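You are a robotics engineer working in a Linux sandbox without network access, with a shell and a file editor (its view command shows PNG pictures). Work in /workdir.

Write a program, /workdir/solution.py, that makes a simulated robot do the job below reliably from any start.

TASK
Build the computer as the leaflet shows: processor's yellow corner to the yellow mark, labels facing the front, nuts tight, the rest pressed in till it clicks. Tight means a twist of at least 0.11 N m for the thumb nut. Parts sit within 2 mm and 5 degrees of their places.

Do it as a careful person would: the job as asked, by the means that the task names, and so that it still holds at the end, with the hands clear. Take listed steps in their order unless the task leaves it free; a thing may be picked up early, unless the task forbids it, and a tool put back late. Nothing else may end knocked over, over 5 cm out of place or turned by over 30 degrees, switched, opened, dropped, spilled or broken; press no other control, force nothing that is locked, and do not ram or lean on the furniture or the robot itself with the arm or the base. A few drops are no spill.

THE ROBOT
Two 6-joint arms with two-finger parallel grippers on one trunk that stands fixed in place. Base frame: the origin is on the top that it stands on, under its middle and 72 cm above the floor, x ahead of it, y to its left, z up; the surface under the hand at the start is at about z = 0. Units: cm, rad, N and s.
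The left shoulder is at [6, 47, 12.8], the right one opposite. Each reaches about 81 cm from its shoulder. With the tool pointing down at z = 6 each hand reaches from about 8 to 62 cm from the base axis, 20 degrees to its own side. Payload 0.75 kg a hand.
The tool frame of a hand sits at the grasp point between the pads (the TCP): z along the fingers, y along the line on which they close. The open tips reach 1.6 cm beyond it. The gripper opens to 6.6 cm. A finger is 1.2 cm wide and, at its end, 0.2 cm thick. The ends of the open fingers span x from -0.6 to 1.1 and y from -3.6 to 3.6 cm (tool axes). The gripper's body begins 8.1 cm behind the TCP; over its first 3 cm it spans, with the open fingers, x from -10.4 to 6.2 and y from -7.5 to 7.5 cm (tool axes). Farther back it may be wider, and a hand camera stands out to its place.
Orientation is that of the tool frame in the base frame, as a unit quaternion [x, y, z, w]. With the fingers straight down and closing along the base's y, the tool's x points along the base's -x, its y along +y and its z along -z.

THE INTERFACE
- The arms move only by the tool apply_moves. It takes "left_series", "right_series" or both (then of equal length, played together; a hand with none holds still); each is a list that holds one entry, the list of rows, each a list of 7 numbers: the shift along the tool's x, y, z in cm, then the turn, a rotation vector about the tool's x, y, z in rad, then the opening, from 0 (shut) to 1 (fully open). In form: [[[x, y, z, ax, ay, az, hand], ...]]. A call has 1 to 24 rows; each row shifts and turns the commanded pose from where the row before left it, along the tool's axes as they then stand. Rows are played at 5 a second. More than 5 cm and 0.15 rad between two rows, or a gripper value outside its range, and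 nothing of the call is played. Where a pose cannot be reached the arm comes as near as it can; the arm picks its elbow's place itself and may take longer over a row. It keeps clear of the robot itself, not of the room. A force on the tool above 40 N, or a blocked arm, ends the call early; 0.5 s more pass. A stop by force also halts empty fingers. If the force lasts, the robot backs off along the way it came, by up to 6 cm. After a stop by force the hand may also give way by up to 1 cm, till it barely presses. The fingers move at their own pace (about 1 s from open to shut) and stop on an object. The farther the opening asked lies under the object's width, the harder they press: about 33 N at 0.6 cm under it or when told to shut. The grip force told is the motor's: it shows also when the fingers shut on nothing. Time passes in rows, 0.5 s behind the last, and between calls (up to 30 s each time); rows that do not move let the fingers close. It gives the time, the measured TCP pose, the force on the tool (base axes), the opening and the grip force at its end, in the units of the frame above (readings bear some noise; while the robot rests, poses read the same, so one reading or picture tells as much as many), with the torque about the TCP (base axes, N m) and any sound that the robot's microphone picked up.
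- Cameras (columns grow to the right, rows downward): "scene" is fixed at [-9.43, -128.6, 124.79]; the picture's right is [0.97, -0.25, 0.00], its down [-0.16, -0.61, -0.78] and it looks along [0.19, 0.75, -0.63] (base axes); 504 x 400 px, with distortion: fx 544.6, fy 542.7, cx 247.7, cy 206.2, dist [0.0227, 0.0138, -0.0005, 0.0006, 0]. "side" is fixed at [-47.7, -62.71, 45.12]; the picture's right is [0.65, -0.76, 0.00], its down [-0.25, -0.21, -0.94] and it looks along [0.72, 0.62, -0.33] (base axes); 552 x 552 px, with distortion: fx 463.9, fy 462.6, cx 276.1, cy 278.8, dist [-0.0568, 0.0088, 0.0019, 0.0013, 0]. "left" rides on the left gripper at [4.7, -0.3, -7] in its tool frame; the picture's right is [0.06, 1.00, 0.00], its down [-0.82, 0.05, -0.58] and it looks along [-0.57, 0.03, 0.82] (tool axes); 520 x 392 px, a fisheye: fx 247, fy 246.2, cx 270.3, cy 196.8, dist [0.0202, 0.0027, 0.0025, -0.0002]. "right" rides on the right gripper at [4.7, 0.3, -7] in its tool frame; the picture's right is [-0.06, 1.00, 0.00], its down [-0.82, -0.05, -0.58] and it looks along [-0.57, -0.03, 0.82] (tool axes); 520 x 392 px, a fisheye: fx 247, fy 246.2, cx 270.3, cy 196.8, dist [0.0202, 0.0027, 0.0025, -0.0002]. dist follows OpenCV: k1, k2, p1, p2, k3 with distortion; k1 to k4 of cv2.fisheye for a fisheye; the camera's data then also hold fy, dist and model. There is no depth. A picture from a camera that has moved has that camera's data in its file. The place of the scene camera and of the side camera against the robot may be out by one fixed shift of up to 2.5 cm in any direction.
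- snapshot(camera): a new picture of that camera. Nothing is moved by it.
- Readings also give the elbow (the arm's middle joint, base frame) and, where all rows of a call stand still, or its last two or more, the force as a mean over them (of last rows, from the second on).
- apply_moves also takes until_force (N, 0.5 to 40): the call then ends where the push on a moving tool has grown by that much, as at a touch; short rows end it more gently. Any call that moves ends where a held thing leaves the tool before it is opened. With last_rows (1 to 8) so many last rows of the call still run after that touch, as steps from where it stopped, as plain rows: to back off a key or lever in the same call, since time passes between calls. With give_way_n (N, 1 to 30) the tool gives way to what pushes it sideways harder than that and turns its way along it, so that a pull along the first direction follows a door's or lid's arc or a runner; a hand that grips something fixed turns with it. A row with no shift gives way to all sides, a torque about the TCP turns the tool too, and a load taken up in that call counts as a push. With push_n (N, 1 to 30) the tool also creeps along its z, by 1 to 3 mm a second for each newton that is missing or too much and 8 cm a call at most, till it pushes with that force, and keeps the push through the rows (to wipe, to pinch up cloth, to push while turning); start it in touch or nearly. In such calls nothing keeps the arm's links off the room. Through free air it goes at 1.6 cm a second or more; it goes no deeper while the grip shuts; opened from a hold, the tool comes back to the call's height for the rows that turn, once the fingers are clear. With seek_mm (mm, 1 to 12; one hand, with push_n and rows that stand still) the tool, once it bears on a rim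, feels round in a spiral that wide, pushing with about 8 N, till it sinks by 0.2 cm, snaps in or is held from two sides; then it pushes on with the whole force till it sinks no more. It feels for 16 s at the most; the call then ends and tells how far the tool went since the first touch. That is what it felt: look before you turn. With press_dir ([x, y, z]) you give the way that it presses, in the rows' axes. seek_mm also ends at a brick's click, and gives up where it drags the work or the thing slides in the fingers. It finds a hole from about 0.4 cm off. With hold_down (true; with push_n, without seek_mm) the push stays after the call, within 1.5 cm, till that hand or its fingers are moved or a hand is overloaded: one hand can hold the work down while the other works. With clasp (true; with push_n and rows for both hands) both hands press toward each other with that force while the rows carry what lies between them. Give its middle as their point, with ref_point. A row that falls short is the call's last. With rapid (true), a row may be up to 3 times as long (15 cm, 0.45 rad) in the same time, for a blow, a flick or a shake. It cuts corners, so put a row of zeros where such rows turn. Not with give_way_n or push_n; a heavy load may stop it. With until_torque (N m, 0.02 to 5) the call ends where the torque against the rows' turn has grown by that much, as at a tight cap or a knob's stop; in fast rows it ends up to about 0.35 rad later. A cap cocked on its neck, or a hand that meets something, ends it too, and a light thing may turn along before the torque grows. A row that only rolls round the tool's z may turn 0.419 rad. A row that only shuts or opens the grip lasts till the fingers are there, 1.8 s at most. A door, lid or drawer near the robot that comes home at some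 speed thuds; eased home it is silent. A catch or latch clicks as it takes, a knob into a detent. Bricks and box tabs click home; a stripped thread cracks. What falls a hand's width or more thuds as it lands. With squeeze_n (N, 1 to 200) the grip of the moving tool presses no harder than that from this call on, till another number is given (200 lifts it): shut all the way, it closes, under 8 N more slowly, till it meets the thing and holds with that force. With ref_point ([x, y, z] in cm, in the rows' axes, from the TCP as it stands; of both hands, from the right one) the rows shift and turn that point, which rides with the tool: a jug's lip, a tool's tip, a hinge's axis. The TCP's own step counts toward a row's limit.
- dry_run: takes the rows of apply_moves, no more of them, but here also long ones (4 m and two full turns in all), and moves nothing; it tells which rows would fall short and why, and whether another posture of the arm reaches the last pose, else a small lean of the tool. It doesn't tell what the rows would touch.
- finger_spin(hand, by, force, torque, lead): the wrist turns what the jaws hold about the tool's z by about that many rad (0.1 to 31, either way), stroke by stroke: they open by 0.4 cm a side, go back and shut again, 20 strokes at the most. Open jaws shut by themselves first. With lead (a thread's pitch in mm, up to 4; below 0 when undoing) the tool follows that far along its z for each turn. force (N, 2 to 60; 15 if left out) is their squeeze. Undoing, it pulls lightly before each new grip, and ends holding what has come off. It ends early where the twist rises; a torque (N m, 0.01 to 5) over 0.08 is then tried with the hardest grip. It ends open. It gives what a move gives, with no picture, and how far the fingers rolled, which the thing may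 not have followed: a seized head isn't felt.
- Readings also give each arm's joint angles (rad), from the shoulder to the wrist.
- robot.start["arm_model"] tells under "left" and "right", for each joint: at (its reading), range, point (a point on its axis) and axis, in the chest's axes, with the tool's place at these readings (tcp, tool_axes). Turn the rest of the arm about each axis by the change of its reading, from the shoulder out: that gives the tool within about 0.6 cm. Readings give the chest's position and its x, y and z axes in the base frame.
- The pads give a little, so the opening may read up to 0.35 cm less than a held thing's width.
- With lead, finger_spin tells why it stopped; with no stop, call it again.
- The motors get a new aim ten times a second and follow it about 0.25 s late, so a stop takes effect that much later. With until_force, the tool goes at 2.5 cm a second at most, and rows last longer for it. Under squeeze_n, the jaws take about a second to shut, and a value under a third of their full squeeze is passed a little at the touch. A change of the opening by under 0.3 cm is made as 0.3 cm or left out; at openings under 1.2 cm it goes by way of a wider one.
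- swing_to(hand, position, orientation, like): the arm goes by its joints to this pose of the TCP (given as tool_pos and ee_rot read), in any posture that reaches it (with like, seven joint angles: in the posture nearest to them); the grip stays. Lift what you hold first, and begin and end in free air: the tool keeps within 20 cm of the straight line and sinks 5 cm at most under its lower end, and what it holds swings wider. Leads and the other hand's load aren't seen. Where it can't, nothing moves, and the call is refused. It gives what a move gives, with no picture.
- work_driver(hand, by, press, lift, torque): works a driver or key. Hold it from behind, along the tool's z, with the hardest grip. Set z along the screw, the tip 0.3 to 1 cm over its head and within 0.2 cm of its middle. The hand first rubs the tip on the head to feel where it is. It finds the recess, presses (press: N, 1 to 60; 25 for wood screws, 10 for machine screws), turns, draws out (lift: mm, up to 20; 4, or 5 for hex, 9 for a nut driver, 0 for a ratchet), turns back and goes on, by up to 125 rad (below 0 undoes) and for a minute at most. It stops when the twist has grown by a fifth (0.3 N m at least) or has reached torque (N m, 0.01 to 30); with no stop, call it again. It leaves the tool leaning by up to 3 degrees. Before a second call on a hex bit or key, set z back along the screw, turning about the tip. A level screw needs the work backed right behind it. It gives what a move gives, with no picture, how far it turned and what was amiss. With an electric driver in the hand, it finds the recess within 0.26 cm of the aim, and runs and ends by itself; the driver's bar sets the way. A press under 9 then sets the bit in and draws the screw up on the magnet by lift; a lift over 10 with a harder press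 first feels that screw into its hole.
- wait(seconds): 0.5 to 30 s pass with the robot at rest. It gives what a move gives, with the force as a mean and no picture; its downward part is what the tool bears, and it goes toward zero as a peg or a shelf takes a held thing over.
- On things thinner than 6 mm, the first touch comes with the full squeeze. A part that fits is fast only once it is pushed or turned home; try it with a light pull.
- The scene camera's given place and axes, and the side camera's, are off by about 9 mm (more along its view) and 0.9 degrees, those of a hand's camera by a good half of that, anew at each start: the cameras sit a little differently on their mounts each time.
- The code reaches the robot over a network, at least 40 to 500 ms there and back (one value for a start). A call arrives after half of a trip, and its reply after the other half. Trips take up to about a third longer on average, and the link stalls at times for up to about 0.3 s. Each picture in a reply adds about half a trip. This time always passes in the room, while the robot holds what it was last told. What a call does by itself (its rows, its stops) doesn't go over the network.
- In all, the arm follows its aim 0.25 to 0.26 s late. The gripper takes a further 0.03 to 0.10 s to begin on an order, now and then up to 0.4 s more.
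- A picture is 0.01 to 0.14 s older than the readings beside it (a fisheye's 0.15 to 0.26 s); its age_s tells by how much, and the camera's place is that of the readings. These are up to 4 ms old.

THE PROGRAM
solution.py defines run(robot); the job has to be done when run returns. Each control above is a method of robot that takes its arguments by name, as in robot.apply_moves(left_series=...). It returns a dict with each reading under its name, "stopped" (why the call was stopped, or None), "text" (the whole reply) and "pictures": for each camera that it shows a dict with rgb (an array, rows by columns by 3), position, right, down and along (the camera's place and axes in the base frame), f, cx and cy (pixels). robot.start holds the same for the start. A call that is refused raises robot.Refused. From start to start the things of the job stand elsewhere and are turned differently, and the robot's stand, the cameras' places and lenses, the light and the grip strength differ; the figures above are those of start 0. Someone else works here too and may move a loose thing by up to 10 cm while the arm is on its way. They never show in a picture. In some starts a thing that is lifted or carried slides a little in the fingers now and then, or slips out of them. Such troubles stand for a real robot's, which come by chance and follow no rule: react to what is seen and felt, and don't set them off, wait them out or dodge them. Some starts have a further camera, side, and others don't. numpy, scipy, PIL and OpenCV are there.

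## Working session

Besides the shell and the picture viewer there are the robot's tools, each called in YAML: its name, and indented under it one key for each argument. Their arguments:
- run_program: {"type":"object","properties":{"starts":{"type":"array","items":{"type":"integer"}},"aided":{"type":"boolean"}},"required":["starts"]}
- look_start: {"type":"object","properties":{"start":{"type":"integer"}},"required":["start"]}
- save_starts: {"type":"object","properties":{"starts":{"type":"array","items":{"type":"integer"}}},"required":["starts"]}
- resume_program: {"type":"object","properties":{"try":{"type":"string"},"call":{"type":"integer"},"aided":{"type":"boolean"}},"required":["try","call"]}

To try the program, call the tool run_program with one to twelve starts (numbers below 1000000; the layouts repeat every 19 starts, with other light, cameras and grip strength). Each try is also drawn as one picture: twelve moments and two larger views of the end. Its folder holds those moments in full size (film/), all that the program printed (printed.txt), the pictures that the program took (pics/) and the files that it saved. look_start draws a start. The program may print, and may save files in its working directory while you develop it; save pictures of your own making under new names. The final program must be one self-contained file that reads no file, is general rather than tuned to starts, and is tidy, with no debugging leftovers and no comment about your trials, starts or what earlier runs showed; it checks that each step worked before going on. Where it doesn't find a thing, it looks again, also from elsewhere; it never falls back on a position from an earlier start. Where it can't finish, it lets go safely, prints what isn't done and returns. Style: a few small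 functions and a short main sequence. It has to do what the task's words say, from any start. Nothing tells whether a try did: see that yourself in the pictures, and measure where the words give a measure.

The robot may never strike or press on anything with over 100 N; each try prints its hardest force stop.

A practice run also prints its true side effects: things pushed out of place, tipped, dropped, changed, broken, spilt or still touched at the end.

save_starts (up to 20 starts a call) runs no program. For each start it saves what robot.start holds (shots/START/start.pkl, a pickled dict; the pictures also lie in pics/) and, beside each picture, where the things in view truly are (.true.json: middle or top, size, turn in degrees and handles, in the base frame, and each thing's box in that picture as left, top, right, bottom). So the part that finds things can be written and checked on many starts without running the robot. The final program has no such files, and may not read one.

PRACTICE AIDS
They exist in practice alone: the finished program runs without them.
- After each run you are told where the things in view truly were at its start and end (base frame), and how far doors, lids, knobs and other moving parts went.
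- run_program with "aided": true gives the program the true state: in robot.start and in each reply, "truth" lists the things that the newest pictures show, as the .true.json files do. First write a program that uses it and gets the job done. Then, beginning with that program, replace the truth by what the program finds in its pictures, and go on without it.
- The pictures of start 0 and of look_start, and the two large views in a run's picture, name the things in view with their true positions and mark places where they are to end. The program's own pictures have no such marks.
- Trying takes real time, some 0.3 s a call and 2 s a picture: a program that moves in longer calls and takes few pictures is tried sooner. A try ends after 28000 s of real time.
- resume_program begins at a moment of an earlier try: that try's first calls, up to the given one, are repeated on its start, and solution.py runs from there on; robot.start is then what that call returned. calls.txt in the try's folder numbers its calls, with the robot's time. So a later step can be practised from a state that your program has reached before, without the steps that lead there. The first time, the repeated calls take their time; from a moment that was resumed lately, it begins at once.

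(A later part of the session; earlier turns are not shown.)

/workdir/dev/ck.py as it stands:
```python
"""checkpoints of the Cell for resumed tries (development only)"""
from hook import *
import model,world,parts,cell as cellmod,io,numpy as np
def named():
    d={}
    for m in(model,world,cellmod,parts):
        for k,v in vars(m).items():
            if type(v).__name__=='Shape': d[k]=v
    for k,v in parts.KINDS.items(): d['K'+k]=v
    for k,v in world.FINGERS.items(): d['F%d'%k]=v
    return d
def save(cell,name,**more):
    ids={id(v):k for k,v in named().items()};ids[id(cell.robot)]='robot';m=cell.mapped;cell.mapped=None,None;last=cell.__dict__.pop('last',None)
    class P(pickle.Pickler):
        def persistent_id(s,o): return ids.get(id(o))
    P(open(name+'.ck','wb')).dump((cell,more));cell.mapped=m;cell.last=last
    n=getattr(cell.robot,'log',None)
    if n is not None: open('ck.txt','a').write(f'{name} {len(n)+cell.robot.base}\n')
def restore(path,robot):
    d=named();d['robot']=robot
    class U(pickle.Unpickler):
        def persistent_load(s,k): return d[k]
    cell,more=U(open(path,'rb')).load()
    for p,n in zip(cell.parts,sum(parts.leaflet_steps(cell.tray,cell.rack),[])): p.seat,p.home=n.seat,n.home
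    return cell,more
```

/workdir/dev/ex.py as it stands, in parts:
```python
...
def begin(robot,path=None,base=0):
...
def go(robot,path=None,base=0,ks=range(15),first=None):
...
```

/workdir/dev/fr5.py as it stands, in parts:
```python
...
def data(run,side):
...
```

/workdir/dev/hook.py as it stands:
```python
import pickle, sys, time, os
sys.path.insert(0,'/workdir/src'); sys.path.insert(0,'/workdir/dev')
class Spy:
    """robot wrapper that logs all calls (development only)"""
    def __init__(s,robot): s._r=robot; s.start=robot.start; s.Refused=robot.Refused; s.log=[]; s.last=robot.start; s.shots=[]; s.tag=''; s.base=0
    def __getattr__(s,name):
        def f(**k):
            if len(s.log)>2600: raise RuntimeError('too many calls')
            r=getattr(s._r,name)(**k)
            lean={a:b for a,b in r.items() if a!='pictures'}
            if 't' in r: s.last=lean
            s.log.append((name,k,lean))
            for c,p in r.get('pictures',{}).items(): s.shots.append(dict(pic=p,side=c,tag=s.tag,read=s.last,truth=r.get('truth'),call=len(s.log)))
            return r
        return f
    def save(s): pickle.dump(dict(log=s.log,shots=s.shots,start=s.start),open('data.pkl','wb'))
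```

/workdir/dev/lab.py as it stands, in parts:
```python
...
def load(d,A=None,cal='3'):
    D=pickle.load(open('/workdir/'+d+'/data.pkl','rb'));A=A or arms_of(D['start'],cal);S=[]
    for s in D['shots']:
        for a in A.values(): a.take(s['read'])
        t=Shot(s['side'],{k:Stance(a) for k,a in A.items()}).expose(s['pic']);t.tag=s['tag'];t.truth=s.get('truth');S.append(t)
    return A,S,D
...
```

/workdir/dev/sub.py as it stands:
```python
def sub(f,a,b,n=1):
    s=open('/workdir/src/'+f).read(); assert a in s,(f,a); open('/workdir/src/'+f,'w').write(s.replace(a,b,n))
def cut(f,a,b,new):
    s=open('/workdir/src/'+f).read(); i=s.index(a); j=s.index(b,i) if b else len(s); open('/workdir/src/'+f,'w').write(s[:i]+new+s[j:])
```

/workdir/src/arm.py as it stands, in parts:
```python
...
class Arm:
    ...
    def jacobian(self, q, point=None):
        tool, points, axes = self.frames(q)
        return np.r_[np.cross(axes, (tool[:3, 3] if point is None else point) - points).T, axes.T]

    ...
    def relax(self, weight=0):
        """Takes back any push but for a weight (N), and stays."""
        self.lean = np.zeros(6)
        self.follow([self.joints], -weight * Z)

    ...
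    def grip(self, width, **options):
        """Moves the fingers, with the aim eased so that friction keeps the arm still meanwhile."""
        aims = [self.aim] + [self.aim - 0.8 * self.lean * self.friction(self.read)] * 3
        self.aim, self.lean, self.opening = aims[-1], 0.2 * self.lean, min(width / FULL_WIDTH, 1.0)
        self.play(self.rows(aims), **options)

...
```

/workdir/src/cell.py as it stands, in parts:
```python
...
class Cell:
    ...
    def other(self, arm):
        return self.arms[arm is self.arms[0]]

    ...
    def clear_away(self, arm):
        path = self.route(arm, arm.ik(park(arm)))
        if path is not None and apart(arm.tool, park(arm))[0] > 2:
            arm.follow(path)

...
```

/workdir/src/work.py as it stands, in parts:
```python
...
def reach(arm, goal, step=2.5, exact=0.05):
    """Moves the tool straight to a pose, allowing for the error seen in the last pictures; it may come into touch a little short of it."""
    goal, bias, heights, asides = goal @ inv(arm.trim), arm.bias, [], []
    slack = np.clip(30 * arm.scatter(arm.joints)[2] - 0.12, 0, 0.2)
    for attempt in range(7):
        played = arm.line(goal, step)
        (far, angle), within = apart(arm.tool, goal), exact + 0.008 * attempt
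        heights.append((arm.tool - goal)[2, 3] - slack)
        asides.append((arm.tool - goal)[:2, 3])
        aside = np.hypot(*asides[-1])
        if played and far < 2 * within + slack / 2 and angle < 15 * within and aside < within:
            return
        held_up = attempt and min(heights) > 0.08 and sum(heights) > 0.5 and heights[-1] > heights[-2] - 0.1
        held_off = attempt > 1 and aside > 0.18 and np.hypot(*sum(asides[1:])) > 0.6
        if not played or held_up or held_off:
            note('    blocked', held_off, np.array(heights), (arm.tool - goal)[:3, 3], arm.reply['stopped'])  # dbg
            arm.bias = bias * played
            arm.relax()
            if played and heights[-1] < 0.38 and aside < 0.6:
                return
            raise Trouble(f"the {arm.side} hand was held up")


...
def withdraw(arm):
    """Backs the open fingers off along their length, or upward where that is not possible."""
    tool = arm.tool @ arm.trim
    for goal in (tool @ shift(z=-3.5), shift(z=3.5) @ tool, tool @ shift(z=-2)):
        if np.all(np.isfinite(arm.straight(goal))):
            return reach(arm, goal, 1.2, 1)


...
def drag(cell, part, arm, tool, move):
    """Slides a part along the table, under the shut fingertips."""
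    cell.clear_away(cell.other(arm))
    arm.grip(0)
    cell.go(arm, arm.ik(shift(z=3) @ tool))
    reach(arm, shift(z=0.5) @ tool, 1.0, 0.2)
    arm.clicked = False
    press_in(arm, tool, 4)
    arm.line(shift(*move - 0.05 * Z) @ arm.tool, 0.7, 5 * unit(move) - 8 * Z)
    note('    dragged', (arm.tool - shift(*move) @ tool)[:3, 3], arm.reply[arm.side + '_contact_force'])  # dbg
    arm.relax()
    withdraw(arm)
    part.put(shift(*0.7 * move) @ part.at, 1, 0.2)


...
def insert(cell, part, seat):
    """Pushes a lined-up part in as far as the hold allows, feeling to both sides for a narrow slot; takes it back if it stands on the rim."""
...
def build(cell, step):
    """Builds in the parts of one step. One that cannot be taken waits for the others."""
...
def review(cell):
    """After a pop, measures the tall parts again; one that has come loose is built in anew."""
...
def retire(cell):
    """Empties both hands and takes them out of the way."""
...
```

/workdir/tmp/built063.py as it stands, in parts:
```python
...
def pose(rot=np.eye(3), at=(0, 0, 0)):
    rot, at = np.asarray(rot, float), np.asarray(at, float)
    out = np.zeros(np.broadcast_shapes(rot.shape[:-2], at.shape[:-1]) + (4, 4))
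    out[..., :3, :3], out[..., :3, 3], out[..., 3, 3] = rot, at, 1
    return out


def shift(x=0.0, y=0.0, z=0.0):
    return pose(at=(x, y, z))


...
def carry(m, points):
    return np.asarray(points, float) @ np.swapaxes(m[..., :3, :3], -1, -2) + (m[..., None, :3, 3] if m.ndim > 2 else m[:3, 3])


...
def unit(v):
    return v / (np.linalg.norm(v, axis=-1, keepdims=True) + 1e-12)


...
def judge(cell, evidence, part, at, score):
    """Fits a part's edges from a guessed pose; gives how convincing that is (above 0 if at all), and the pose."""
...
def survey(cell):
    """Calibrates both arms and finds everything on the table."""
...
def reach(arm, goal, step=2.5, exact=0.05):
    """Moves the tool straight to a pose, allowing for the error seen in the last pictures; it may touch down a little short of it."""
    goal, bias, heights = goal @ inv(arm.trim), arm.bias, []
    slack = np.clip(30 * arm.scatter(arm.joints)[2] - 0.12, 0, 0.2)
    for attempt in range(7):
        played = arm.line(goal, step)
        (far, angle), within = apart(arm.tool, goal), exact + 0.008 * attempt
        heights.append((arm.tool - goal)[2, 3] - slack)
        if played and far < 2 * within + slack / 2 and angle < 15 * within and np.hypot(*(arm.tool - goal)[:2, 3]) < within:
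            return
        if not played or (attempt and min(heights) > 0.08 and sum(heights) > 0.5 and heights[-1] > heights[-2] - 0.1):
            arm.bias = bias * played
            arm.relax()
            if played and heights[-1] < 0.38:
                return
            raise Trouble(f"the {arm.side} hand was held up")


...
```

run_program:
  starts: [107,108,110,161]

```text
start 107: the program ran to its end; ended at 2987 s after 1590 calls; force stops 0; side effects: none; picture: runs/070_start107/film.png
truly, at the start (base frame, cm): processor middle [28.2, -18.7, 1.5], turned -8.0 degrees; heat sink middle [25.1, -43.2, 1.7], turned 26.0 degrees; thumb nut middle [34.4, -15.2, 1.5], turned 58.0 degrees; thumb nut middle [34.2, -20.0, 2.6], turned -88.0 degrees; thumb nut middle [34.4, -23.5, 2.6], turned -88.0 degrees; thumb nut middle [34.5, -27.0, 2.6], turned -88.0 degrees; cooling fan middle [9.2, -29.5, 0.8], turned 159.0 degrees; memory stick middle [38.1, 35.6, 2.3], turned -8.0 degrees; memory stick middle [37.4, 31.2, 2.3], turned -8.0 degrees; graphics card middle [39.5, 45.7, 4.1], turned -98.0 degrees; network card middle [15.8, 19.3, 0.4], turned 160.0 degrees; disk drive middle [38.7, -30.8, 5.6], turned -88.0 degrees; disk drive middle [43.3, -30.6, 5.6], turned -88.0 degrees; coin cell middle [28.3, -23.5, 1.5], turned -88.0 degrees; beeper middle [52.1, -38.3, 0.6], turned 45.0 degrees; mainboard frame middle [33.8, 4.0, 2.5], turned -90.0 degrees
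truly, at the end (base frame, cm): processor middle [35.4, 4.9, 2.5], turned -90.0 degrees; heat sink middle [35.4, 4.9, 4.4], turned -90.0 degrees; thumb nut middle [38.4, 9.6, 5.3], turned -23.0 degrees; thumb nut middle [32.3, 0.2, 5.3], turned -126.0 degrees; thumb nut middle [32.4, 9.6, 5.3], turned -36.0 degrees; thumb nut middle [38.3, 0.2, 5.3], turned -57.0 degrees; cooling fan middle [35.4, 4.9, 6.5], turned 0.0 degrees; memory stick middle [25.7, 5.4, 3.9], turned -91.0 degrees; memory stick middle [27.9, 5.3, 3.9], turned -90.0 degrees; graphics card middle [35.6, 14.7, 5.9], turned -90.0 degrees; network card middle [39.4, 18.5, 5.5], turned -90.0 degrees; disk drive middle [29.5, -6.8, 6.6], turned -90.0 degrees; disk drive middle [37.5, -6.8, 6.6], turned -90.0 degrees; coin cell middle [27.0, 16.9, 2.4], turned -43.0 degrees; beeper middle [25.6, 14.0, 2.6], turned 118.0 degrees; card holder middle [38.3, 38.6, 1.3], turned -99.0 degrees
unseen []
processor: trying again, as the processor is not where it was
heat sink: trying again, as the heat sink did not go in
real 1728

start 108: the program ran to its end; ended at 2764 s after 1587 calls; force stops 1, the hardest at 40 N; side effects: none; picture: runs/070_start108/film.png
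truly, at the start (base frame, cm): processor middle [20.3, -19.3, 1.5], turned -10.0 degrees; heat sink middle [34.0, -21.8, 2.3], turned -87.0 degrees; thumb nut middle [26.3, -17.3, 2.6], turned -90.0 degrees; thumb nut middle [26.3, -20.8, 2.6], turned -90.0 degrees; thumb nut middle [26.3, -24.3, 2.6], turned -90.0 degrees; thumb nut middle [26.3, -27.8, 2.6], turned -90.0 degrees; cooling fan middle [35.0, -45.5, 0.8], turned 108.0 degrees; memory stick middle [29.0, 30.2, 2.3], turned -6.0 degrees; memory stick middle [28.5, 25.7, 2.3], turned -6.0 degrees; graphics card middle [30.1, 40.2, 4.1], turned -96.0 degrees; network card middle [27.5, 45.8, 0.5], turned 147.0 degrees; disk drive middle [30.3, -31.8, 5.6], turned -90.0 degrees; disk drive middle [34.9, -31.8, 5.6], turned -90.0 degrees; coin cell middle [20.2, -24.1, 1.5], turned -90.0 degrees; beeper middle [25.7, -40.8, 0.6], turned -36.0 degrees; mainboard frame middle [33.8, 4.0, 2.5], turned -90.0 degrees
truly, at the end (base frame, cm): processor middle [35.3, 4.8, 2.5], turned -90.0 degrees; heat sink middle [35.3, 4.9, 4.4], turned 90.0 degrees; thumb nut middle [38.3, 9.5, 5.3], turned -77.0 degrees; thumb nut middle [32.3, 0.1, 5.3], turned 102.0 degrees; thumb nut middle [32.3, 9.5, 5.3], turned 19.0 degrees; thumb nut middle [38.3, 0.1, 5.3], turned -9.0 degrees; cooling fan middle [35.3, 4.9, 6.5], turned 1.0 degrees; memory stick middle [25.7, 5.2, 3.9], turned -90.0 degrees; memory stick middle [27.9, 5.2, 3.9], turned -90.0 degrees; graphics card middle [35.5, 14.6, 5.9], turned -90.0 degrees; network card middle [39.2, 18.5, 5.5], turned -90.0 degrees; disk drive middle [29.5, -6.9, 6.6], turned -90.0 degrees; disk drive middle [37.5, -6.9, 6.6], turned -90.0 degrees; coin cell middle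 [26.9, 16.8, 2.4], turned -60.0 degrees; beeper middle [25.5, 13.8, 2.6], turned 9.0 degrees; card holder middle [29.3, 33.0, 1.3], turned -97.0 degrees
unseen []
network card: trying again, as the network card lies too tightly
real 1668

start 110: the program ran to its end; ended at 2876 s after 1509 calls; force stops 0; side effects: none; picture: runs/070_start110/film.png
truly, at the start (base frame, cm): processor middle [21.1, -24.5, 1.5], turned -12.0 degrees; heat sink middle [51.8, -32.7, 1.7], turned 179.0 degrees; thumb nut middle [27.2, -22.6, 2.6], turned -92.0 degrees; thumb nut middle [27.1, -26.1, 2.6], turned -92.0 degrees; thumb nut middle [27.0, -29.6, 2.6], turned -92.0 degrees; thumb nut middle [25.6, -41.8, 1.5], turned -152.0 degrees; cooling fan middle [39.0, -24.0, 1.4], turned 1.0 degrees; memory stick middle [29.5, 30.8, 2.3], turned 9.0 degrees; memory stick middle [30.2, 26.3, 2.3], turned 9.0 degrees; graphics card middle [28.0, 40.8, 4.1], turned -81.0 degrees; network card middle [52.8, 23.7, 0.4], turned -122.0 degrees; disk drive middle [30.8, -37.2, 5.6], turned -92.0 degrees; disk drive middle [35.4, -37.4, 5.6], turned -92.0 degrees; coin cell middle [20.9, -29.3, 1.5], turned -92.0 degrees; beeper middle [5.5, -9.0, 0.6], turned 59.0 degrees; mainboard frame middle [28.8, -1.0, 2.5], turned -90.0 degrees
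truly, at the end (base frame, cm): heat sink middle [30.6, -0.4, 4.4], turned -90.0 degrees; thumb nut middle [33.5, 4.2, 5.3], turned 57.0 degrees; thumb nut middle [27.4, -5.1, 5.3], turned -65.0 degrees; thumb nut middle [27.5, 4.3, 5.3], turned 18.0 degrees; thumb nut middle [33.4, -5.2, 5.3], turned -158.0 degrees; cooling fan middle [30.6, -0.4, 6.5], turned 90.0 degrees; memory stick middle [20.8, 0.0, 3.9], turned -90.0 degrees; memory stick middle [23.1, 0.0, 3.9], turned -91.0 degrees; graphics card middle [30.7, 9.3, 5.9], turned -91.0 degrees; network card middle [34.5, 13.2, 5.5], turned -90.0 degrees; disk drive middle [24.6, -12.1, 6.6], turned -90.0 degrees; disk drive middle [32.6, -12.2, 6.6], turned -91.0 degrees; coin cell middle [22.1, 11.6, 2.4], turned 124.0 degrees; beeper middle [20.7, 8.6, 2.6], turned 44.0 degrees; card holder middle [29.0, 33.6, 1.3], turned -81.0 degrees; parts holder middle [28.4, -31.1, 1.3], turned -92.0 degrees
unseen []
real 1724

start 161: the program ran to its end; ended at 3179 s after 1668 calls; force stops 0; side effects: none; picture: runs/070_start161/film.png
truly, at the start (base frame, cm): processor middle [27.2, -24.0, 1.5], turned -9.0 degrees; heat sink middle [11.2, -28.2, 1.7], turned -90.0 degrees; thumb nut middle [33.1, -21.8, 2.6], turned -89.0 degrees; thumb nut middle [33.2, -25.3, 2.6], turned -89.0 degrees; thumb nut middle [33.3, -28.8, 2.6], turned -89.0 degrees; thumb nut middle [33.4, -32.3, 2.6], turned -89.0 degrees; cooling fan middle [46.6, -39.1, 1.2], turned -88.0 degrees; memory stick middle [33.5, 35.2, 2.3], turned 33.0 degrees; memory stick middle [36.0, 31.4, 2.3], turned 33.0 degrees; graphics card middle [28.0, 43.7, 4.1], turned -57.0 degrees; network card middle [47.1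, 5.5, 0.4], turned 88.0 degrees; disk drive middle [37.5, -36.2, 5.6], turned -89.0 degrees; disk drive middle [42.1, -36.1, 5.6], turned -89.0 degrees; coin cell middle [27.2, -28.8, 1.5], turned -89.0 degrees; beeper middle [15.1, 0.1, 0.6], turned -128.0 degrees; mainboard frame middle [33.8, 4.0, 2.5], turned -90.0 degrees
truly, at the end (base frame, cm): processor middle [35.3, 5.0, 2.5], turned -90.0 degrees; heat sink middle [35.3, 5.0, 4.4], turned 90.0 degrees; thumb nut middle [38.3, 9.6, 5.3], turned 108.0 degrees; thumb nut middle [32.3, 0.2, 5.3], turned -134.0 degrees; thumb nut middle [32.3, 9.6, 5.3], turned 25.0 degrees; thumb nut middle [38.3, 0.2, 5.3], turned 4.0 degrees; cooling fan middle [35.3, 5.0, 6.5], turned -90.0 degrees; memory stick middle [25.7, 5.3, 3.9], turned -90.0 degrees; memory stick middle [27.9, 5.3, 3.9], turned -90.0 degrees; graphics card middle [35.5, 14.7, 5.9], turned -90.0 degrees; network card middle [39.2, 18.6, 5.5], turned -90.0 degrees; disk drive middle [29.6, -6.8, 6.6], turned -90.0 degrees; disk drive middle [37.6, -6.8, 6.6], turned -90.0 degrees; coin cell middle [26.9, 16.9, 2.4], turned -58.0 degrees; beeper middle [25.5, 13.9, 2.6], turned 38.0 degrees; card holder middle [31.8, 37.6, 1.3], turned -57.0 degrees
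unseen []
thumb nut: trying again, as the thumb nut did not go in
fan: trying again, as the right hand was held up
memory stick: trying again, as the memory stick did not go in
network card: trying again, as the network card lies too tightly
real 1848
```

```bash
cd /workdir; cat > dev/judge.py <<'EOF'
"""usage: judge.py 'end truth line' -> residuals after a rigid 2-D fit of the board"""
import sys,re,numpy as np
REF={'processor':[(35.6,4.7,2.5)],'heat sink':[(35.6,4.7,4.4)],'cooling fan':[(35.6,4.7,6.5)],'memory stick':[(26.0,5.1,3.9),(28.2,5.1,3.9)],'network card':[(39.5,18.3,5.5)],'graphics card':[(35.8,14.4,5.9)],
'disk drive':[(29.8,-7,6.6),(37.8,-7,6.6)],'thumb nut':[(38.6,9.4,5.3),(32.6,9.4,5.3),(38.6,0,5.3),(32.6,0,5.3)],'coin cell':[(27.2,16.7,2.4)],'beeper':[(25.8,13.7,2.6)]}
for line in sys.stdin:
    T=[(n.strip(),np.array([float(x),float(y),float(z)]),float(t)) for n,x,y,z,t in re.findall(r'([a-z ]+) middle \[(\S+), (\S+), (\S+)\], turned (\S+)',line) if n.strip() in REF]
    if not T: continue
    fan=[p for n,p,t in T if n=='cooling fan'][0];d=(fan-REF['cooling fan'][0])*(1,1,0)
    A=np.array([min(REF[n],key=lambda r:np.linalg.norm(p-d-r)) for n,p,t in T]);B=np.array([p for n,p,t in T])
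    a,b=(A[:,0]+1j*A[:,1]),(B[:,0]+1j*B[:,1]);r=np.sum((b-b.mean())*np.conj(a-a.mean()));r/=abs(r);e=b-b.mean()-r*(a-a.mean())
    print(len(T),'parts; board turned',round(np.degrees(np.angle(r)),1),'worst xy',round(abs(e).max(),2),T[abs(e).argmax()][0],'worst z',round(abs(B[:,2]-A[:,2]).max(),2),[(n,t) for n,p,t in T if n in('processor','memory stick','graphics card','network card','disk drive') and abs(t+90)>2])
EOF
for s in 107 108 110 161; do echo == $s; grep -n "blocked\|POP\|##\|dragged" runs/070_start$s/log.txt | cut -c1-220; sed -n '/forced review/,$p' runs/070_start$s/log.txt | grep seen | tr '\n' ' '; echo; done; ls runs/070_start107 | head -80 | tr '\n' ' '
```

```text
== 107
52:    blocked False [0.15 0.14 0.14 0.14] [ 0.03 -0.09  0.17] None
53:    straddle 0.13 [ 0.03 -0.1   0.12]    blocked False [0.2  0.19 0.17] [ 0.04 -0.04  0.2 ] None
  seen [0.03 0.08 0.33]   seen [0.05 0.09 0.57]   seen [0.02 0.04 0.75]   seen [0.07 0.02 0.42]   seen [ 0.03 -0.01  0.17]   seen [0.05 0.03 0.38] 
== 108
147:    blocked True [-0.4  -0.43 -0.44 -0.44 -0.38 -0.44] [ 0.17 -0.18 -0.32] None
150:    entered [-0.05 -0.04  0.44]  0N [-0.04 -0.05  0.44]    4N [-0.04 -0.04  0.4 ]    8N [-0.02 -0.02  0.39]    12N [-0.02 -0.04  0.39]    16N [-0.03 -0.07  0.39]    20N [-0.01 -0.08  0.36]    24N [ 0.   -0.08  0.35] 
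  seen [0.02 0.09 1.2 ]   seen [0.08 0.05 0.46]   seen [0.02 0.   0.26]   seen [0.2  0.02 2.89]   seen [0.04 0.03 0.29]   seen [0.06 0.07 0.26] 
== 110
  seen [0.08 0.08 1.16]   seen [ 0.03 -0.02  1.07]   seen [0.03 0.12 0.49]   seen [ 0.02 -0.02  0.29]   seen [ 0.05 -0.01  0.28]   seen [0.04 0.04 0.24] 
== 161
129:    ## off left [-0.1  -0.54  1.3 ] [-1.6  -1.36 -9.62  1.48  4.72 21.7 ]
133:    blocked True [-0.3  -0.31 -0.3  -0.2  -0.3 ] [-0.21  0.02 -0.29] None
149:    blocked True [-0.51 -0.51 -0.21 -0.16] [0.03 0.18 0.04] None
151:    blocked True [-0.39 -0.4  -0.15] [0.38 0.43 0.05] None
152:    blocked True [ 0.61 -0.28  0.49] [0.43 0.6  0.69] None
224:    dragged [ 0.26  0.49 -0.32] [-15.0, 8.2, 6.5]
  seen [0.06 0.   0.34]   seen [0.1  0.01 0.78]   seen [0.07 0.01 0.19]   seen [0.07 0.06 0.96]   seen [0.05 0.   0.2 ]   seen [0.04 0.02 0.2 ] 
calls.txt ck.txt data.pkl film film.png in0.ck in1.ck in10.ck in10b.ck in11.ck in11b.ck in12.ck in12b.ck in13.ck in13b.ck in14.ck in14b.ck in2.ck in3.ck in4.ck in5.ck in6.ck in7.ck in8.ck in9.ck in9b.ck let0.ck let1.ck let10.ck let11.ck let12.ck let13.ck let14.ck let2.ck let3.ck let4.ck let5.ck let6.ck let7.ck let8.ck let9.ck log.txt over0.ck over1.ck over10.ck over11.ck over12.ck over13.ck over14.ck over2.ck over3.ck over3b.ck over4.ck over5.ck over6.ck over7.ck over8.ck over9.ck pics printed.txt solution.py survey.ck trouble2.ck trouble3.ck 
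```

```bash
cd /workdir; sed -n 138,156p runs/070_start108/log.txt | cut -c1-330; echo; sed -n 122,172p runs/070_start161/log.txt | cut -c1-330; echo; sed -n 218,236p runs/070_start161/log.txt | cut -c1-300
```

```text
    5.7 1.68 -0.21    11.3 1.68 -0.19    17.0 1.68 -0.05    22.7 1.68 -0.15    28.4 1.68 -0.07    34.0 1.68 0.09    38.5* 1.66 -0.18    twists [0.07 0.13 0.11 0.17 0.12 0.14 0.16 0.1  0.12] 1.66
    twists [0.27 0.19 0.19 0.14 0.17 0.21 0.2  0.19 0.12] 1.66
@in7 994
    merits [552, 552]
    refined ['119/120', '113/117']
fan r 1.7 tilt 10 
    refined ['119/121', '112/116', '150/151']
    straddle 0.59 [-0.04  0.03 -0.04]    held 136 137 [0.01 0.05 0.53] [ 0.62 -0.21 -0.05]
    carrier board 868 0.69
    blocked True [-0.4  -0.43 -0.44 -0.44 -0.38 -0.44] [ 0.17 -0.18 -0.32] None
  lined 2 [ 0.01  0.03 -0.13] [ 0.3 -0.   0. ]
@over8 1044
    entered [-0.05 -0.04  0.44]  0N [-0.04 -0.05  0.44]    4N [-0.04 -0.04  0.4 ]    8N [-0.02 -0.02  0.39]    12N [-0.02 -0.04  0.39]    16N [-0.03 -0.07  0.39]    20N [-0.01 -0.08  0.36]    24N [ 0.   -0.08  0.35]      ## ['stopped in row 2 (right hand): the force on the tool passed its limit at 40 N (the readings are from aft
  28N [ 0.01 -0.09  0.37]  stopped in row 2 (right hand): the force on the tool passed its limit at 40 N (the readings are from after the stop); the commanded pose is now the measured one
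@let8 1056
    carrier board 511 0.72
  0N [ 0.1  -0.04  0.17]    4N [ 0.12 -0.1   0.08]    8N [ 0.09 -0.05  0.09]    12N [ 0.09 -0.07  0.07]    16N [ 0.11 -0.08  0.  ] CLICK 
@in8 1077
    merits [253, 273]

    straddle 2.77 [ 0.05 -0.02 -0.04]    held 39 40 [0.   0.02 2.77] [ 0.82 -0.06 -0.01]
    carrier board 450 0.74
  lined 1 [-0.04  0.02  0.11] [ 0.1  0.3 -0. ]
@over7 859
    entered [-0.13  0.1   0.9 ]    entered [-0.06  0.    0.9 ]  0N [-0.03 -0.01  0.91]    4N [-0.03 -0.01  0.91]    8N [-0.03 -0.01  0.9 ]  
!! the thumb nut did not go in ['', '']
@trouble7 869
    ## off left [-0.1  -0.54  1.3 ] [-1.6  -1.36 -9.62  1.48  4.72 21.7 ]
    held 77 80 [0.   0.04 2.76] [ 0.75 -0.25  0.  ]
thumb nut l 0.0 tilt 1 
    carrier board 594 0.72
    blocked True [-0.3  -0.31 -0.3  -0.2  -0.3 ] [-0.21  0.02 -0.29] None
  lined 2 [ 0.05  0.   -0.07] [0.1 0.1 0.1]
@over7b 899
    entered [-0.01  0.02  0.47]  0N [-0.01  0.02  0.47]    4N [-0.01  0.02  0.47]    8N [-0.01  0.01  0.46]  
@let7 906
    carrier board 326 0.65
    lean 0.1 j3 1.28
    5.7 1.66 -0.09    11.3 1.64 -0.04    17.0 1.66 0.02    22.7 1.66 0.07    28.4 1.66 -0.16    34.0 1.66 -0.11    38.3* 1.64 -0.24    twists [0.14 0.14 0.2  0.24 0.21 0.16 0.1  0.14 0.23] 1.64
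    twists [0.09 0.06 0.1  0.16 0.16 0.17 0.1  0.1  0.09] 1.64
@in7 991
    merits [447, 436]
    refined ['99/121', '116/125']
fan r 2.6 tilt 10 
    refined ['99/121', '116/125', '113/125']
    straddle 0.95 [-0.04  0.01 -0.09]    held 121 142 [ 0.   -0.08  0.43] [0.28 0.17 0.21]
    carrier board 640 0.57
    blocked True [-0.51 -0.51 -0.21 -0.16] [0.03 0.18 0.04] None
    slid? False 41 71 67 93 [ 0.    0.06  0.07 -0.05  0.    0.01]
    blocked True [-0.39 -0.4  -0.15] [0.38 0.43 0.05] None
    blocked True [ 0.61 -0.28  0.49] [0.43 0.6  0.69] None
!! the right hand was held up ['', '']
@trouble8 1040
    held 205 209 [ 0.   -0.07  0.42] [1.2  0.01 0.16]
fan r 0.1 tilt 9 relay
    refined ['123/124', '90/94']
fan l 0.0 tilt 0 
    refined ['120/121', '91/92', '155/156']
    straddle 0.6 [-0.01 -0.05 -0.21]    held 142 143 [-0.01 -0.02  0.34] [-0.43  0.13 -0.07]
    carrier board 610 0.62
  lined 4 [-0.02  0.03 -0.1 ] [0.2 0.3 0.1]
@over8 1113
    entered [-0.14 -0.08  0.17]    entered [-0.13 -0.01  0.17]  0N [-0.1  -0.05  0.17]    4N [-0.1  -0.05  0.16]    8N [-0.1  -0.05  0.14]    12N [-0.1  -0.05  0.14]    16N [-0.09 -0.06  0.13]    20N [-0.12 -0.06  0.02] CLICK 
@let8 1126
@in8 1126
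    merits [430, 403]
    refined ['119/128', '118/157']
memory stick l 0.0 tilt 0 
    refined ['124/129', '118/160', '93/96']
    straddle 0.4 [-0.01 -0.01 -0.13]    carrier rack 34 0.79
    held 176 180 [0.   0.01 2.16] [-0.61 -0.    0.01]

@let12 1386
@in12 1386
    merits [792, 693]
    refined ['154/158', '125/147']
    drag [2.12 2.12 0.  ] 1.4678815368741336 0.27042261825659164 [ 0.09 -0.15 -0.98]
  0N [-0.13  0.06  0.11]    0N [-0.03 -0.    0.06]    4N [-0.07  0.03  0.03]  
    dragged [ 0.26  0.49 -0.32] [-15.0, 8.2, 6.5]
    merits [1100, 933]
    refined ['197/202', '167/177']
network card lrl 19.9 tilt 10 
    refined ['197/202', '163/174', '220/276']
    straddle 0.61 [-0.03  0.04 -0.24]    held 254 292 [1.43 0.65 2.79] [ 0.29 -0.26 -0.07]
    held 412 578 [-2.17 -0.49  3.18] [-0.07  0.53 -0.78]
    held 265 358 [ 0.06 -0.01  3.68] [-0.43 -0.24  0.14]
    carrier board 727 0.61
  lined 1 [ 0.03  0.03 -0.1 ] [-0.1 -0.1  0.1]
@over11 1487
    entered [-0.05 -0.01  0.45]  0N [-0.04 -0.02  0.31]    0N [-0.01 -0.05  0.14]    0N [-0.01 -0.07  0.12]    4N [-0.03 -0.07  0.01] CLICK 
@let11 1495
```

```bash
cd /workdir/dev; cat > e.py <<'EOF'
from sub import *
sub('work.py','''    goal, bias, heights, asides = goal @ inv(arm.trim), arm.bias, [], []
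''','''    goal, bias, heights = goal @ inv(arm.trim), arm.bias, []
''')
sub('work.py','''        asides.append((arm.tool - goal)[:2, 3])
        aside = np.hypot(*asides[-1])
''','''        aside = np.hypot(*(arm.tool - goal)[:2, 3])
''')
sub('work.py','''aside > 0.18 and np.hypot(*sum(asides[1:])) > 0.6''','''aside > 0.25 and np.hypot(*arm.jacobian(arm.joints)[:2] @ (arm.bias - bias)) > 1''')
sub('work.py','5 * unit(move)','4 * unit(move)')
EOF
python e.py; cd ..; cat > solution.py <<'EOF'
import sys,os; sys.path.insert(0,'/workdir/dev')
from ex import *
def knock(cell,part,normal,side):
    at=cell.board.at@cell.built[part];n=at[:3,normal]*side
    top=carry(at,part.shape.middle);top[2]=carry(at,part.shape.high)[2]-.7;half=(part.shape.high-part.shape.low)[normal]/2
    arm=cell.arms[int(top[1]<0)]
    T=[shift(*top-n*(half+.7))@pose(np.c_[np.cross(s*n,-Z),s*n,-Z])@shift(*-TIP) for s in (1,-1)]
    t=min(T,key=lambda t:abs(arm.ik(t)[5]))
    cell.clear_away(cell.other(arm));arm.grip(0);cell.go(arm,arm.ik(shift(z=3)@t));reach(arm,t,1,.15)
    for k in range(1,12):
        arm.line(shift(*n*.3*k)@t,.3,n*k)
        if arm.popped: break
    print('knocked',part.name,k,arm.popped);arm.relax();withdraw(arm)
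def run(robot):
    r,cell,more=begin(robot)
    try:
        survey(cell);b=cell.parts[0].at[:2,3]
        which=int(np.argmin([np.hypot(*(b-c)) for c in ((52.1,-38.3),(25.7,-40.8),(5.5,-9),(17.3,-42))]))
        ks,k,normal,side=(((11,12),12,1,1),((9,10),10,0,-1),((13,14),14,0,-1),((11,12),11,1,1))[which]
        build(cell,[cell.parts[i] for i in ks]);knock(cell,cell.parts[k],normal,side);note('review');review(cell);retire(cell)
    finally: r.save()
EOF
```

```text
(no output)
```

run_program:
  starts: [126,127,129,182]

```text
start 126: the program ran to its end; ended at 697 s after 308 calls; force stops 0; side effects: none; picture: runs/071_start126/film.png
truly, at the start (base frame, cm): processor middle [28.2, -18.7, 1.5], turned -8.0 degrees; heat sink middle [25.1, -43.2, 1.7], turned 26.0 degrees; thumb nut middle [34.4, -15.2, 1.5], turned 58.0 degrees; thumb nut middle [34.2, -20.0, 2.6], turned -88.0 degrees; thumb nut middle [34.4, -23.5, 2.6], turned -88.0 degrees; thumb nut middle [34.5, -27.0, 2.6], turned -88.0 degrees; cooling fan middle [9.2, -29.5, 0.8], turned 159.0 degrees; memory stick middle [38.1, 35.6, 2.3], turned -8.0 degrees; memory stick middle [37.4, 31.2, 2.3], turned -8.0 degrees; graphics card middle [39.5, 45.7, 4.1], turned -98.0 degrees; network card middle [15.8, 19.3, 0.4], turned 160.0 degrees; disk drive middle [38.7, -30.8, 5.6], turned -88.0 degrees; disk drive middle [43.3, -30.6, 5.6], turned -88.0 degrees; coin cell middle [28.3, -23.5, 1.5], turned -88.0 degrees; beeper middle [52.1, -38.3, 0.6], turned 45.0 degrees; mainboard frame middle [33.8, 4.0, 2.5], turned -90.0 degrees
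truly, at the end (base frame, cm): processor middle [28.2, -18.7, 1.5], turned -8.0 degrees; heat sink middle [25.1, -43.2, 1.7], turned 26.0 degrees; thumb nut middle [34.4, -15.2, 1.5], turned 58.0 degrees; thumb nut middle [34.2, -20.0, 2.6], turned -88.0 degrees; thumb nut middle [34.4, -23.5, 2.6], turned -88.0 degrees; thumb nut middle [34.5, -27.0, 2.6], turned -88.0 degrees; cooling fan middle [9.2, -29.5, 0.8], turned 159.0 degrees; memory stick middle [38.0, 35.6, 2.3], turned -8.0 degrees; memory stick middle [37.4, 31.2, 2.3], turned -8.0 degrees; graphics card middle [35.8, 14.4, 5.9], turned -90.0 degrees; network card middle [39.6, 18.3, 5.5], turned -90.0 degrees; disk drive middle [38.7, -30.8, 5.6], turned -88.0 degrees; disk drive middle [43.3, -30.6, 5.6], turned -88.0 degrees; coin cell middle [28.3, -23.5, 1.5], turned -88.0 degrees; beeper middle [52.1, -38.3, 0.6], turned 45.0 degrees; card holder middle [38.4, 38.4, 1.3], turned -98.0 degrees
knocked graphics card 2 True

start 127: the program ran to its end; ended at 527 s after 244 calls; force stops 0; side effects: none; picture: runs/071_start127/film.png
truly, at the start (base frame, cm): processor middle [20.3, -19.3, 1.5], turned -10.0 degrees; heat sink middle [34.0, -21.8, 2.3], turned -87.0 degrees; thumb nut middle [26.3, -17.3, 2.6], turned -90.0 degrees; thumb nut middle [26.3, -20.8, 2.6], turned -90.0 degrees; thumb nut middle [26.3, -24.3, 2.6], turned -90.0 degrees; thumb nut middle [26.3, -27.8, 2.6], turned -90.0 degrees; cooling fan middle [35.0, -45.5, 0.8], turned 108.0 degrees; memory stick middle [29.0, 30.2, 2.3], turned -6.0 degrees; memory stick middle [28.5, 25.7, 2.3], turned -6.0 degrees; graphics card middle [30.1, 40.2, 4.1], turned -96.0 degrees; network card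 middle [27.5, 45.8, 0.5], turned 147.0 degrees; disk drive middle [30.3, -31.8, 5.6], turned -90.0 degrees; disk drive middle [34.9, -31.8, 5.6], turned -90.0 degrees; coin cell middle [20.2, -24.1, 1.5], turned -90.0 degrees; beeper middle [25.7, -40.8, 0.6], turned -36.0 degrees; mainboard frame middle [33.8, 4.0, 2.5], turned -90.0 degrees
truly, at the end (base frame, cm): processor middle [20.3, -19.3, 1.5], turned -10.0 degrees; heat sink middle [34.0, -21.8, 2.3], turned -87.0 degrees; thumb nut middle [26.3, -17.3, 2.6], turned -90.0 degrees; thumb nut middle [26.3, -20.8, 2.6], turned -90.0 degrees; thumb nut middle [26.3, -24.3, 2.6], turned -90.0 degrees; thumb nut middle [26.3, -27.8, 2.6], turned -90.0 degrees; cooling fan middle [35.0, -45.5, 0.8], turned 108.0 degrees; memory stick middle [24.7, 5.1, 3.5], turned -90.0 degrees; memory stick middle [28.2, 5.1, 3.9], turned -90.0 degrees; graphics card middle [30.1, 40.4, 4.1], turned -97.0 degrees; network card middle [27.5, 45.8, 0.5], turned 148.0 degrees; disk drive middle [30.3, -31.8, 5.6], turned -90.0 degrees; disk drive middle [34.9, -31.8, 5.6], turned -90.0 degrees; coin cell middle [20.2, -24.1, 1.5], turned -90.0 degrees; beeper middle [25.7, -40.8, 0.6], turned -36.0 degrees; card holder middle [29.3, 33.1, 1.3], turned -97.0 degrees
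knocked memory stick 11 False

start 129: the program ran to its end; ended at 452 s after 237 calls; force stops 0; side effects: none; picture: runs/071_start129/film.png
truly, at the start (base frame, cm): processor middle [21.1, -24.5, 1.5], turned -12.0 degrees; heat sink middle [51.8, -32.7, 1.7], turned 179.0 degrees; thumb nut middle [27.2, -22.6, 2.6], turned -92.0 degrees; thumb nut middle [27.1, -26.1, 2.6], turned -92.0 degrees; thumb nut middle [27.0, -29.6, 2.6], turned -92.0 degrees; thumb nut middle [25.6, -41.8, 1.5], turned -152.0 degrees; cooling fan middle [39.0, -24.0, 1.4], turned 1.0 degrees; memory stick middle [29.5, 30.8, 2.3], turned 9.0 degrees; memory stick middle [30.2, 26.3, 2.3], turned 9.0 degrees; graphics card middle [28.0, 40.8, 4.1], turned -81.0 degrees; network card middle [52.8, 23.7, 0.4], turned -122.0 degrees; disk drive middle [30.8, -37.2, 5.6], turned -92.0 degrees; disk drive middle [35.4, -37.4, 5.6], turned -92.0 degrees; coin cell middle [20.9, -29.3, 1.5], turned -92.0 degrees; beeper middle [5.5, -9.0, 0.6], turned 59.0 degrees; mainboard frame middle [28.8, -1.0, 2.5], turned -90.0 degrees
truly, at the end (base frame, cm): processor middle [21.1, -24.5, 1.5], turned -12.0 degrees; heat sink middle [51.8, -32.7, 1.7], turned 179.0 degrees; thumb nut middle [27.2, -22.6, 2.6], turned -92.0 degrees; thumb nut middle [27.1, -26.1, 2.6], turned -92.0 degrees; thumb nut middle [27.0, -29.6, 2.6], turned -92.0 degrees; thumb nut middle [25.5, -41.6, 1.5], turned 118.0 degrees; cooling fan middle [39.0, -24.0, 1.4], turned 1.0 degrees; memory stick middle [29.5, 30.8, 2.3], turned 9.0 degrees; memory stick middle [30.2, 26.3, 2.3], turned 9.0 degrees; graphics card middle [28.0, 40.8, 4.1], turned -81.0 degrees; network card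 middle [52.8, 23.7, 0.4], turned -122.0 degrees; disk drive middle [24.7, -12.0, 6.6], turned -90.0 degrees; disk drive middle [32.6, -12.1, 6.6], turned -90.0 degrees; coin cell middle [20.9, -29.3, 1.5], turned -92.0 degrees; beeper middle [5.5, -9.0, 0.6], turned 59.0 degrees; card holder middle [29.1, 33.5, 1.3], turned -81.0 degrees
knocked drive 2 True

start 182: the program ran to its end; ended at 503 s after 253 calls; force stops 0; side effects: none; picture: runs/071_start182/film.png
truly, at the start (base frame, cm): processor middle [21.2, -18.5, 1.5], turned -11.0 degrees; heat sink middle [43.5, -27.0, 1.8], turned -63.0 degrees; thumb nut middle [27.3, -15.7, 1.5], turned -37.0 degrees; thumb nut middle [27.2, -20.2, 2.6], turned -91.0 degrees; thumb nut middle [27.1, -23.7, 2.6], turned -91.0 degrees; thumb nut middle [27.0, -27.2, 2.6], turned -91.0 degrees; cooling fan middle [10.3, 5.2, 0.8], turned -104.0 degrees; memory stick middle [31.7, 32.9, 2.3], turned -27.0 degrees; memory stick middle [29.7, 28.9, 2.3], turned -27.0 degrees; graphics card middle [36.2, 42.0, 4.1], turned -117.0 degrees; network card middle [30.8, 39.9, 2.9], turned -94.0 degrees; disk drive middle [30.9, -31.3, 5.6], turned -91.0 degrees; disk drive middle [35.5, -31.4, 5.6], turned -91.0 degrees; coin cell middle [21.0, -23.3, 1.5], turned -91.0 degrees; beeper middle [17.3, -42.0, 0.6], turned -127.0 degrees; mainboard frame middle [33.8, 4.0, 2.5], turned -90.0 degrees
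truly, at the end (base frame, cm): processor middle [21.2, -18.5, 1.5], turned -11.0 degrees; heat sink middle [43.5, -27.0, 1.8], turned -63.0 degrees; thumb nut middle [27.3, -15.7, 1.5], turned -37.0 degrees; thumb nut middle [27.2, -20.2, 2.6], turned -91.0 degrees; thumb nut middle [27.1, -23.7, 2.6], turned -91.0 degrees; thumb nut middle [27.0, -27.2, 2.6], turned -91.0 degrees; cooling fan middle [10.3, 5.2, 0.8], turned -104.0 degrees; memory stick middle [31.7, 32.9, 2.3], turned -27.0 degrees; memory stick middle [29.7, 28.9, 2.3], turned -27.0 degrees; graphics card middle [35.8, 14.4, 5.9], turned -90.0 degrees; network card middle [39.6, 18.3, 5.5], turned -90.0 degrees; disk drive middle [30.9, -31.3, 5.6], turned -91.0 degrees; disk drive middle [35.5, -31.4, 5.6], turned -91.0 degrees; coin cell middle [21.0, -23.3, 1.5], turned -91.0 degrees; beeper middle [17.3, -42.0, 0.6], turned -127.0 degrees; card holder middle [32.9, 35.4, 1.3], turned -117.0 degrees
knocked network card 2 True
```

```bash
cd /workdir; for s in 126 127 129 182; do echo == $s; tail -22 runs/071_start$s/log.txt | cut -c1-300; done; python - <<'EOF'
import pickle
for s in (126,127,129,182):
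  D=pickle.load(open(f'/workdir/runs/071_start{s}/data.pkl','rb'))
  print(s,[(i+1,[l for l in r['text'].splitlines() if 'heard' in l]) for i,(n,k,r) in enumerate(D['log']) if 'heard' in r.get('text','')])
EOF
```

```text
== 126
    carrier board 829 0.69
  lined 2 [ 0.05  0.02 -0.05] [ 0. -0. -0.]
@over12 235
    entered [0.03 0.02 0.36]  0N [0.04 0.02 0.25]    0N [ 0.04 -0.03  0.13]    0N [ 0.04 -0.04  0.13]    4N [ 0.05 -0.03  0.1 ]    8N [ 0.05 -0.02  0.11]    12N [-0.  0.  0.] CLICK 
@let12 245
@in12 245
    POP
review
    refined ['97/135', '99/133']
  seen [0.14 0.05 1.49]
@in11b 262
    refined ['148/167', '185/197']
  seen [ 0.07 -0.    8.44]
graphics card l 1.8 tilt 0 
    refined ['147/166', '185/197', '252/280']
    straddle 0.2 [-0.02 -0.04 -0.11]    held 208 233 [0.64 0.72 4.02] [-0.08  0.41 -0.12]
    carrier board 622 0.69
  lined 1 [-0.03 -0.03 -0.07] [ 0.1 -0.1 -0.1]
@over12b 292
    entered [ 0.04 -0.08  0.72]  0N [-0.05 -0.05  0.62]    0N [-0.06 -0.12  0.68]    4N [ 0.01 -0.03  0.42]    4N [-0.    0.02  0.22]    4N [0.02 0.   0.2 ]    8N [0.03 0.   0.21]    12N [ 0.04 -0.01  0.2 ]    16N [ 0.03 -0.02  0.11] CLICK 
@let12b 304
@in12b 304
== 127
    refined ['114/218', '144/152', '78/94']
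    straddle 2.24 [ 0.03  0.02 -0.09]    carrier rack 33 0.82
    held 163 175 [-0.   -0.01  2.21] [ 1.06 -0.04  0.04]
    carrier board 661 0.69
  lined 5 [ 0.11 -0.13  0.12] [-0.2  0.4  0. ]
@over9 151
    entered [-0.02 -0.02  1.06]  0N [-0.02 -0.02  1.02]    4N [-0.   -0.02  0.83]    4N [-0.   -0.03  0.7 ]    4N [ 0.01 -0.03  0.67]    8N [ 0.01 -0.03  0.52]    8N [ 0.04 -0.04  0.44]    12N [ 0.04 -0.04  0.41]    16N [ 0.06 -0.01  0.35]    20N [ 0.06 -0.02  0.34]    24N [ 0.1  -0.02 -0.01] CLICK 
@let9 165
@in9 165
    merits [154, 298]
    refined ['146/217', '163/205']
memory stick l 0.4 tilt 0 
    refined ['142/218', '163/209', '88/94']
    straddle 0.54 [ 0.05  0.04 -0.01]    carrier rack 34 0.82
    held 169 173 [ 0.01 -0.02  2.25] [-1.27  0.07 -0.08]
    carrier board 592 0.75
  lined 2 [-0.05  0.01  0.1 ] [ 0.5  0.2 -0.3]
@over10 210
    entered [-0.14  0.08  0.94]    entered [0.07 0.08 1.18]  0N [0.01 0.03 1.1 ]    4N [0.04 0.03 0.89]    4N [0.02 0.02 0.8 ]    8N [0.01 0.   0.6 ]    8N [0.01 0.   0.58]    12N [-0.01  0.03  0.45]    12N [-0.01  0.03  0.45]    16N [-0.01 -0.01  0.05] CLICK 
@let10 225
@in10 225
review
== 129
@let13 160
@in13 160
    merits [613, 606]
    refined ['195/196', '69/77']
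drive r 0.0 tilt 0 
    refined ['195/196', '69/77', '110/124']
    straddle 7.58 [ 0.04  0.03 -0.18]    carrier tray 49 0.88
    held 110 115 [ 0.01 -0.14  7.44] [ 2.41 -0.5   0.16]
    carrier board 380 0.82
  lined 1 [-0.05 -0.03 -0.09] [-0.1  0.   0.4]
@over14 198
    entered [ 0.03 -0.09  1.97]  0N [-0.   -0.07  1.64]    0N [-0.07 -0.08  1.36]    0N [-0.05 -0.13  1.14]    0N [-0.02 -0.09  0.96]    0N [-0.06 -0.06  0.8 ]    0N [-0.09 -0.07  0.49]    0N [-0.08 -0.08  0.41]    4N [-0.08 -0.06  0.13]    4N [-0.1  -0.11  0.13]    8N [-0.03 -0.01  0.12]    12N [-0
@let14 215
@in14 215
    POP
review
    refined ['156/160', '85/103']
  seen [ 0.08 -0.    0.24]
@in13b 230
    refined ['113/133', '70/82']
  seen [0.11 0.09 0.88]
@in14b 236
== 182
    carrier board 862 0.58
  lined 1 [-0.03 -0.05 -0.08] [-0.2 -0.  -0.2]
@over12 180
    entered [-0.03 -0.    0.25]  0N [-0.04  0.    0.14]    0N [-0.04  0.    0.14]    4N [ 0.02 -0.04  0.13]    8N [-0.01 -0.03  0.02] CLICK 
@let12 188
@in12 188
    POP
review
    refined ['130/137', '115/163']
  seen [0.08 0.09 7.98]
network card l 0.5 tilt 0 
    refined ['130/137', '115/164', '22/37']
    straddle 3.33 [ 0.05 -0.06  0.08]    held 61 89 [0.29 0.02 3.85] [0.04 0.69 0.35]
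    carrier board 876 0.72
  lined 1 [-0.05 -0.02 -0.06] [ 0.1  0.1 -0.2]
@over11b 235
    entered [-0.02  0.02  0.43]  0N [ 0.02 -0.03  0.36]    4N [ 0.07 -0.05  0.26]    4N [ 0.06 -0.05  0.24]    8N [ 0.05 -0.05  0.14] CLICK 
@let11b 243
@in11b 243
    refined ['94/166', '150/176']
  seen [0.08 0.04 0.49]
@in12b 251
126 [(186, ['heard: snap']), (242, ['heard: snap']), (252, ['heard: pop']), (301, ['heard: snap'])]
127 [(162, ['heard: snap']), (222, ['heard: snap'])]
129 [(157, ['heard: snap']), (212, ['heard: snap']), (221, ['heard: pop']), (223, ['heard: snap'])]
182 [(140, ['heard: snap']), (185, ['heard: snap']), (196, ['heard: pop']), (240, ['heard: snap'])]
```

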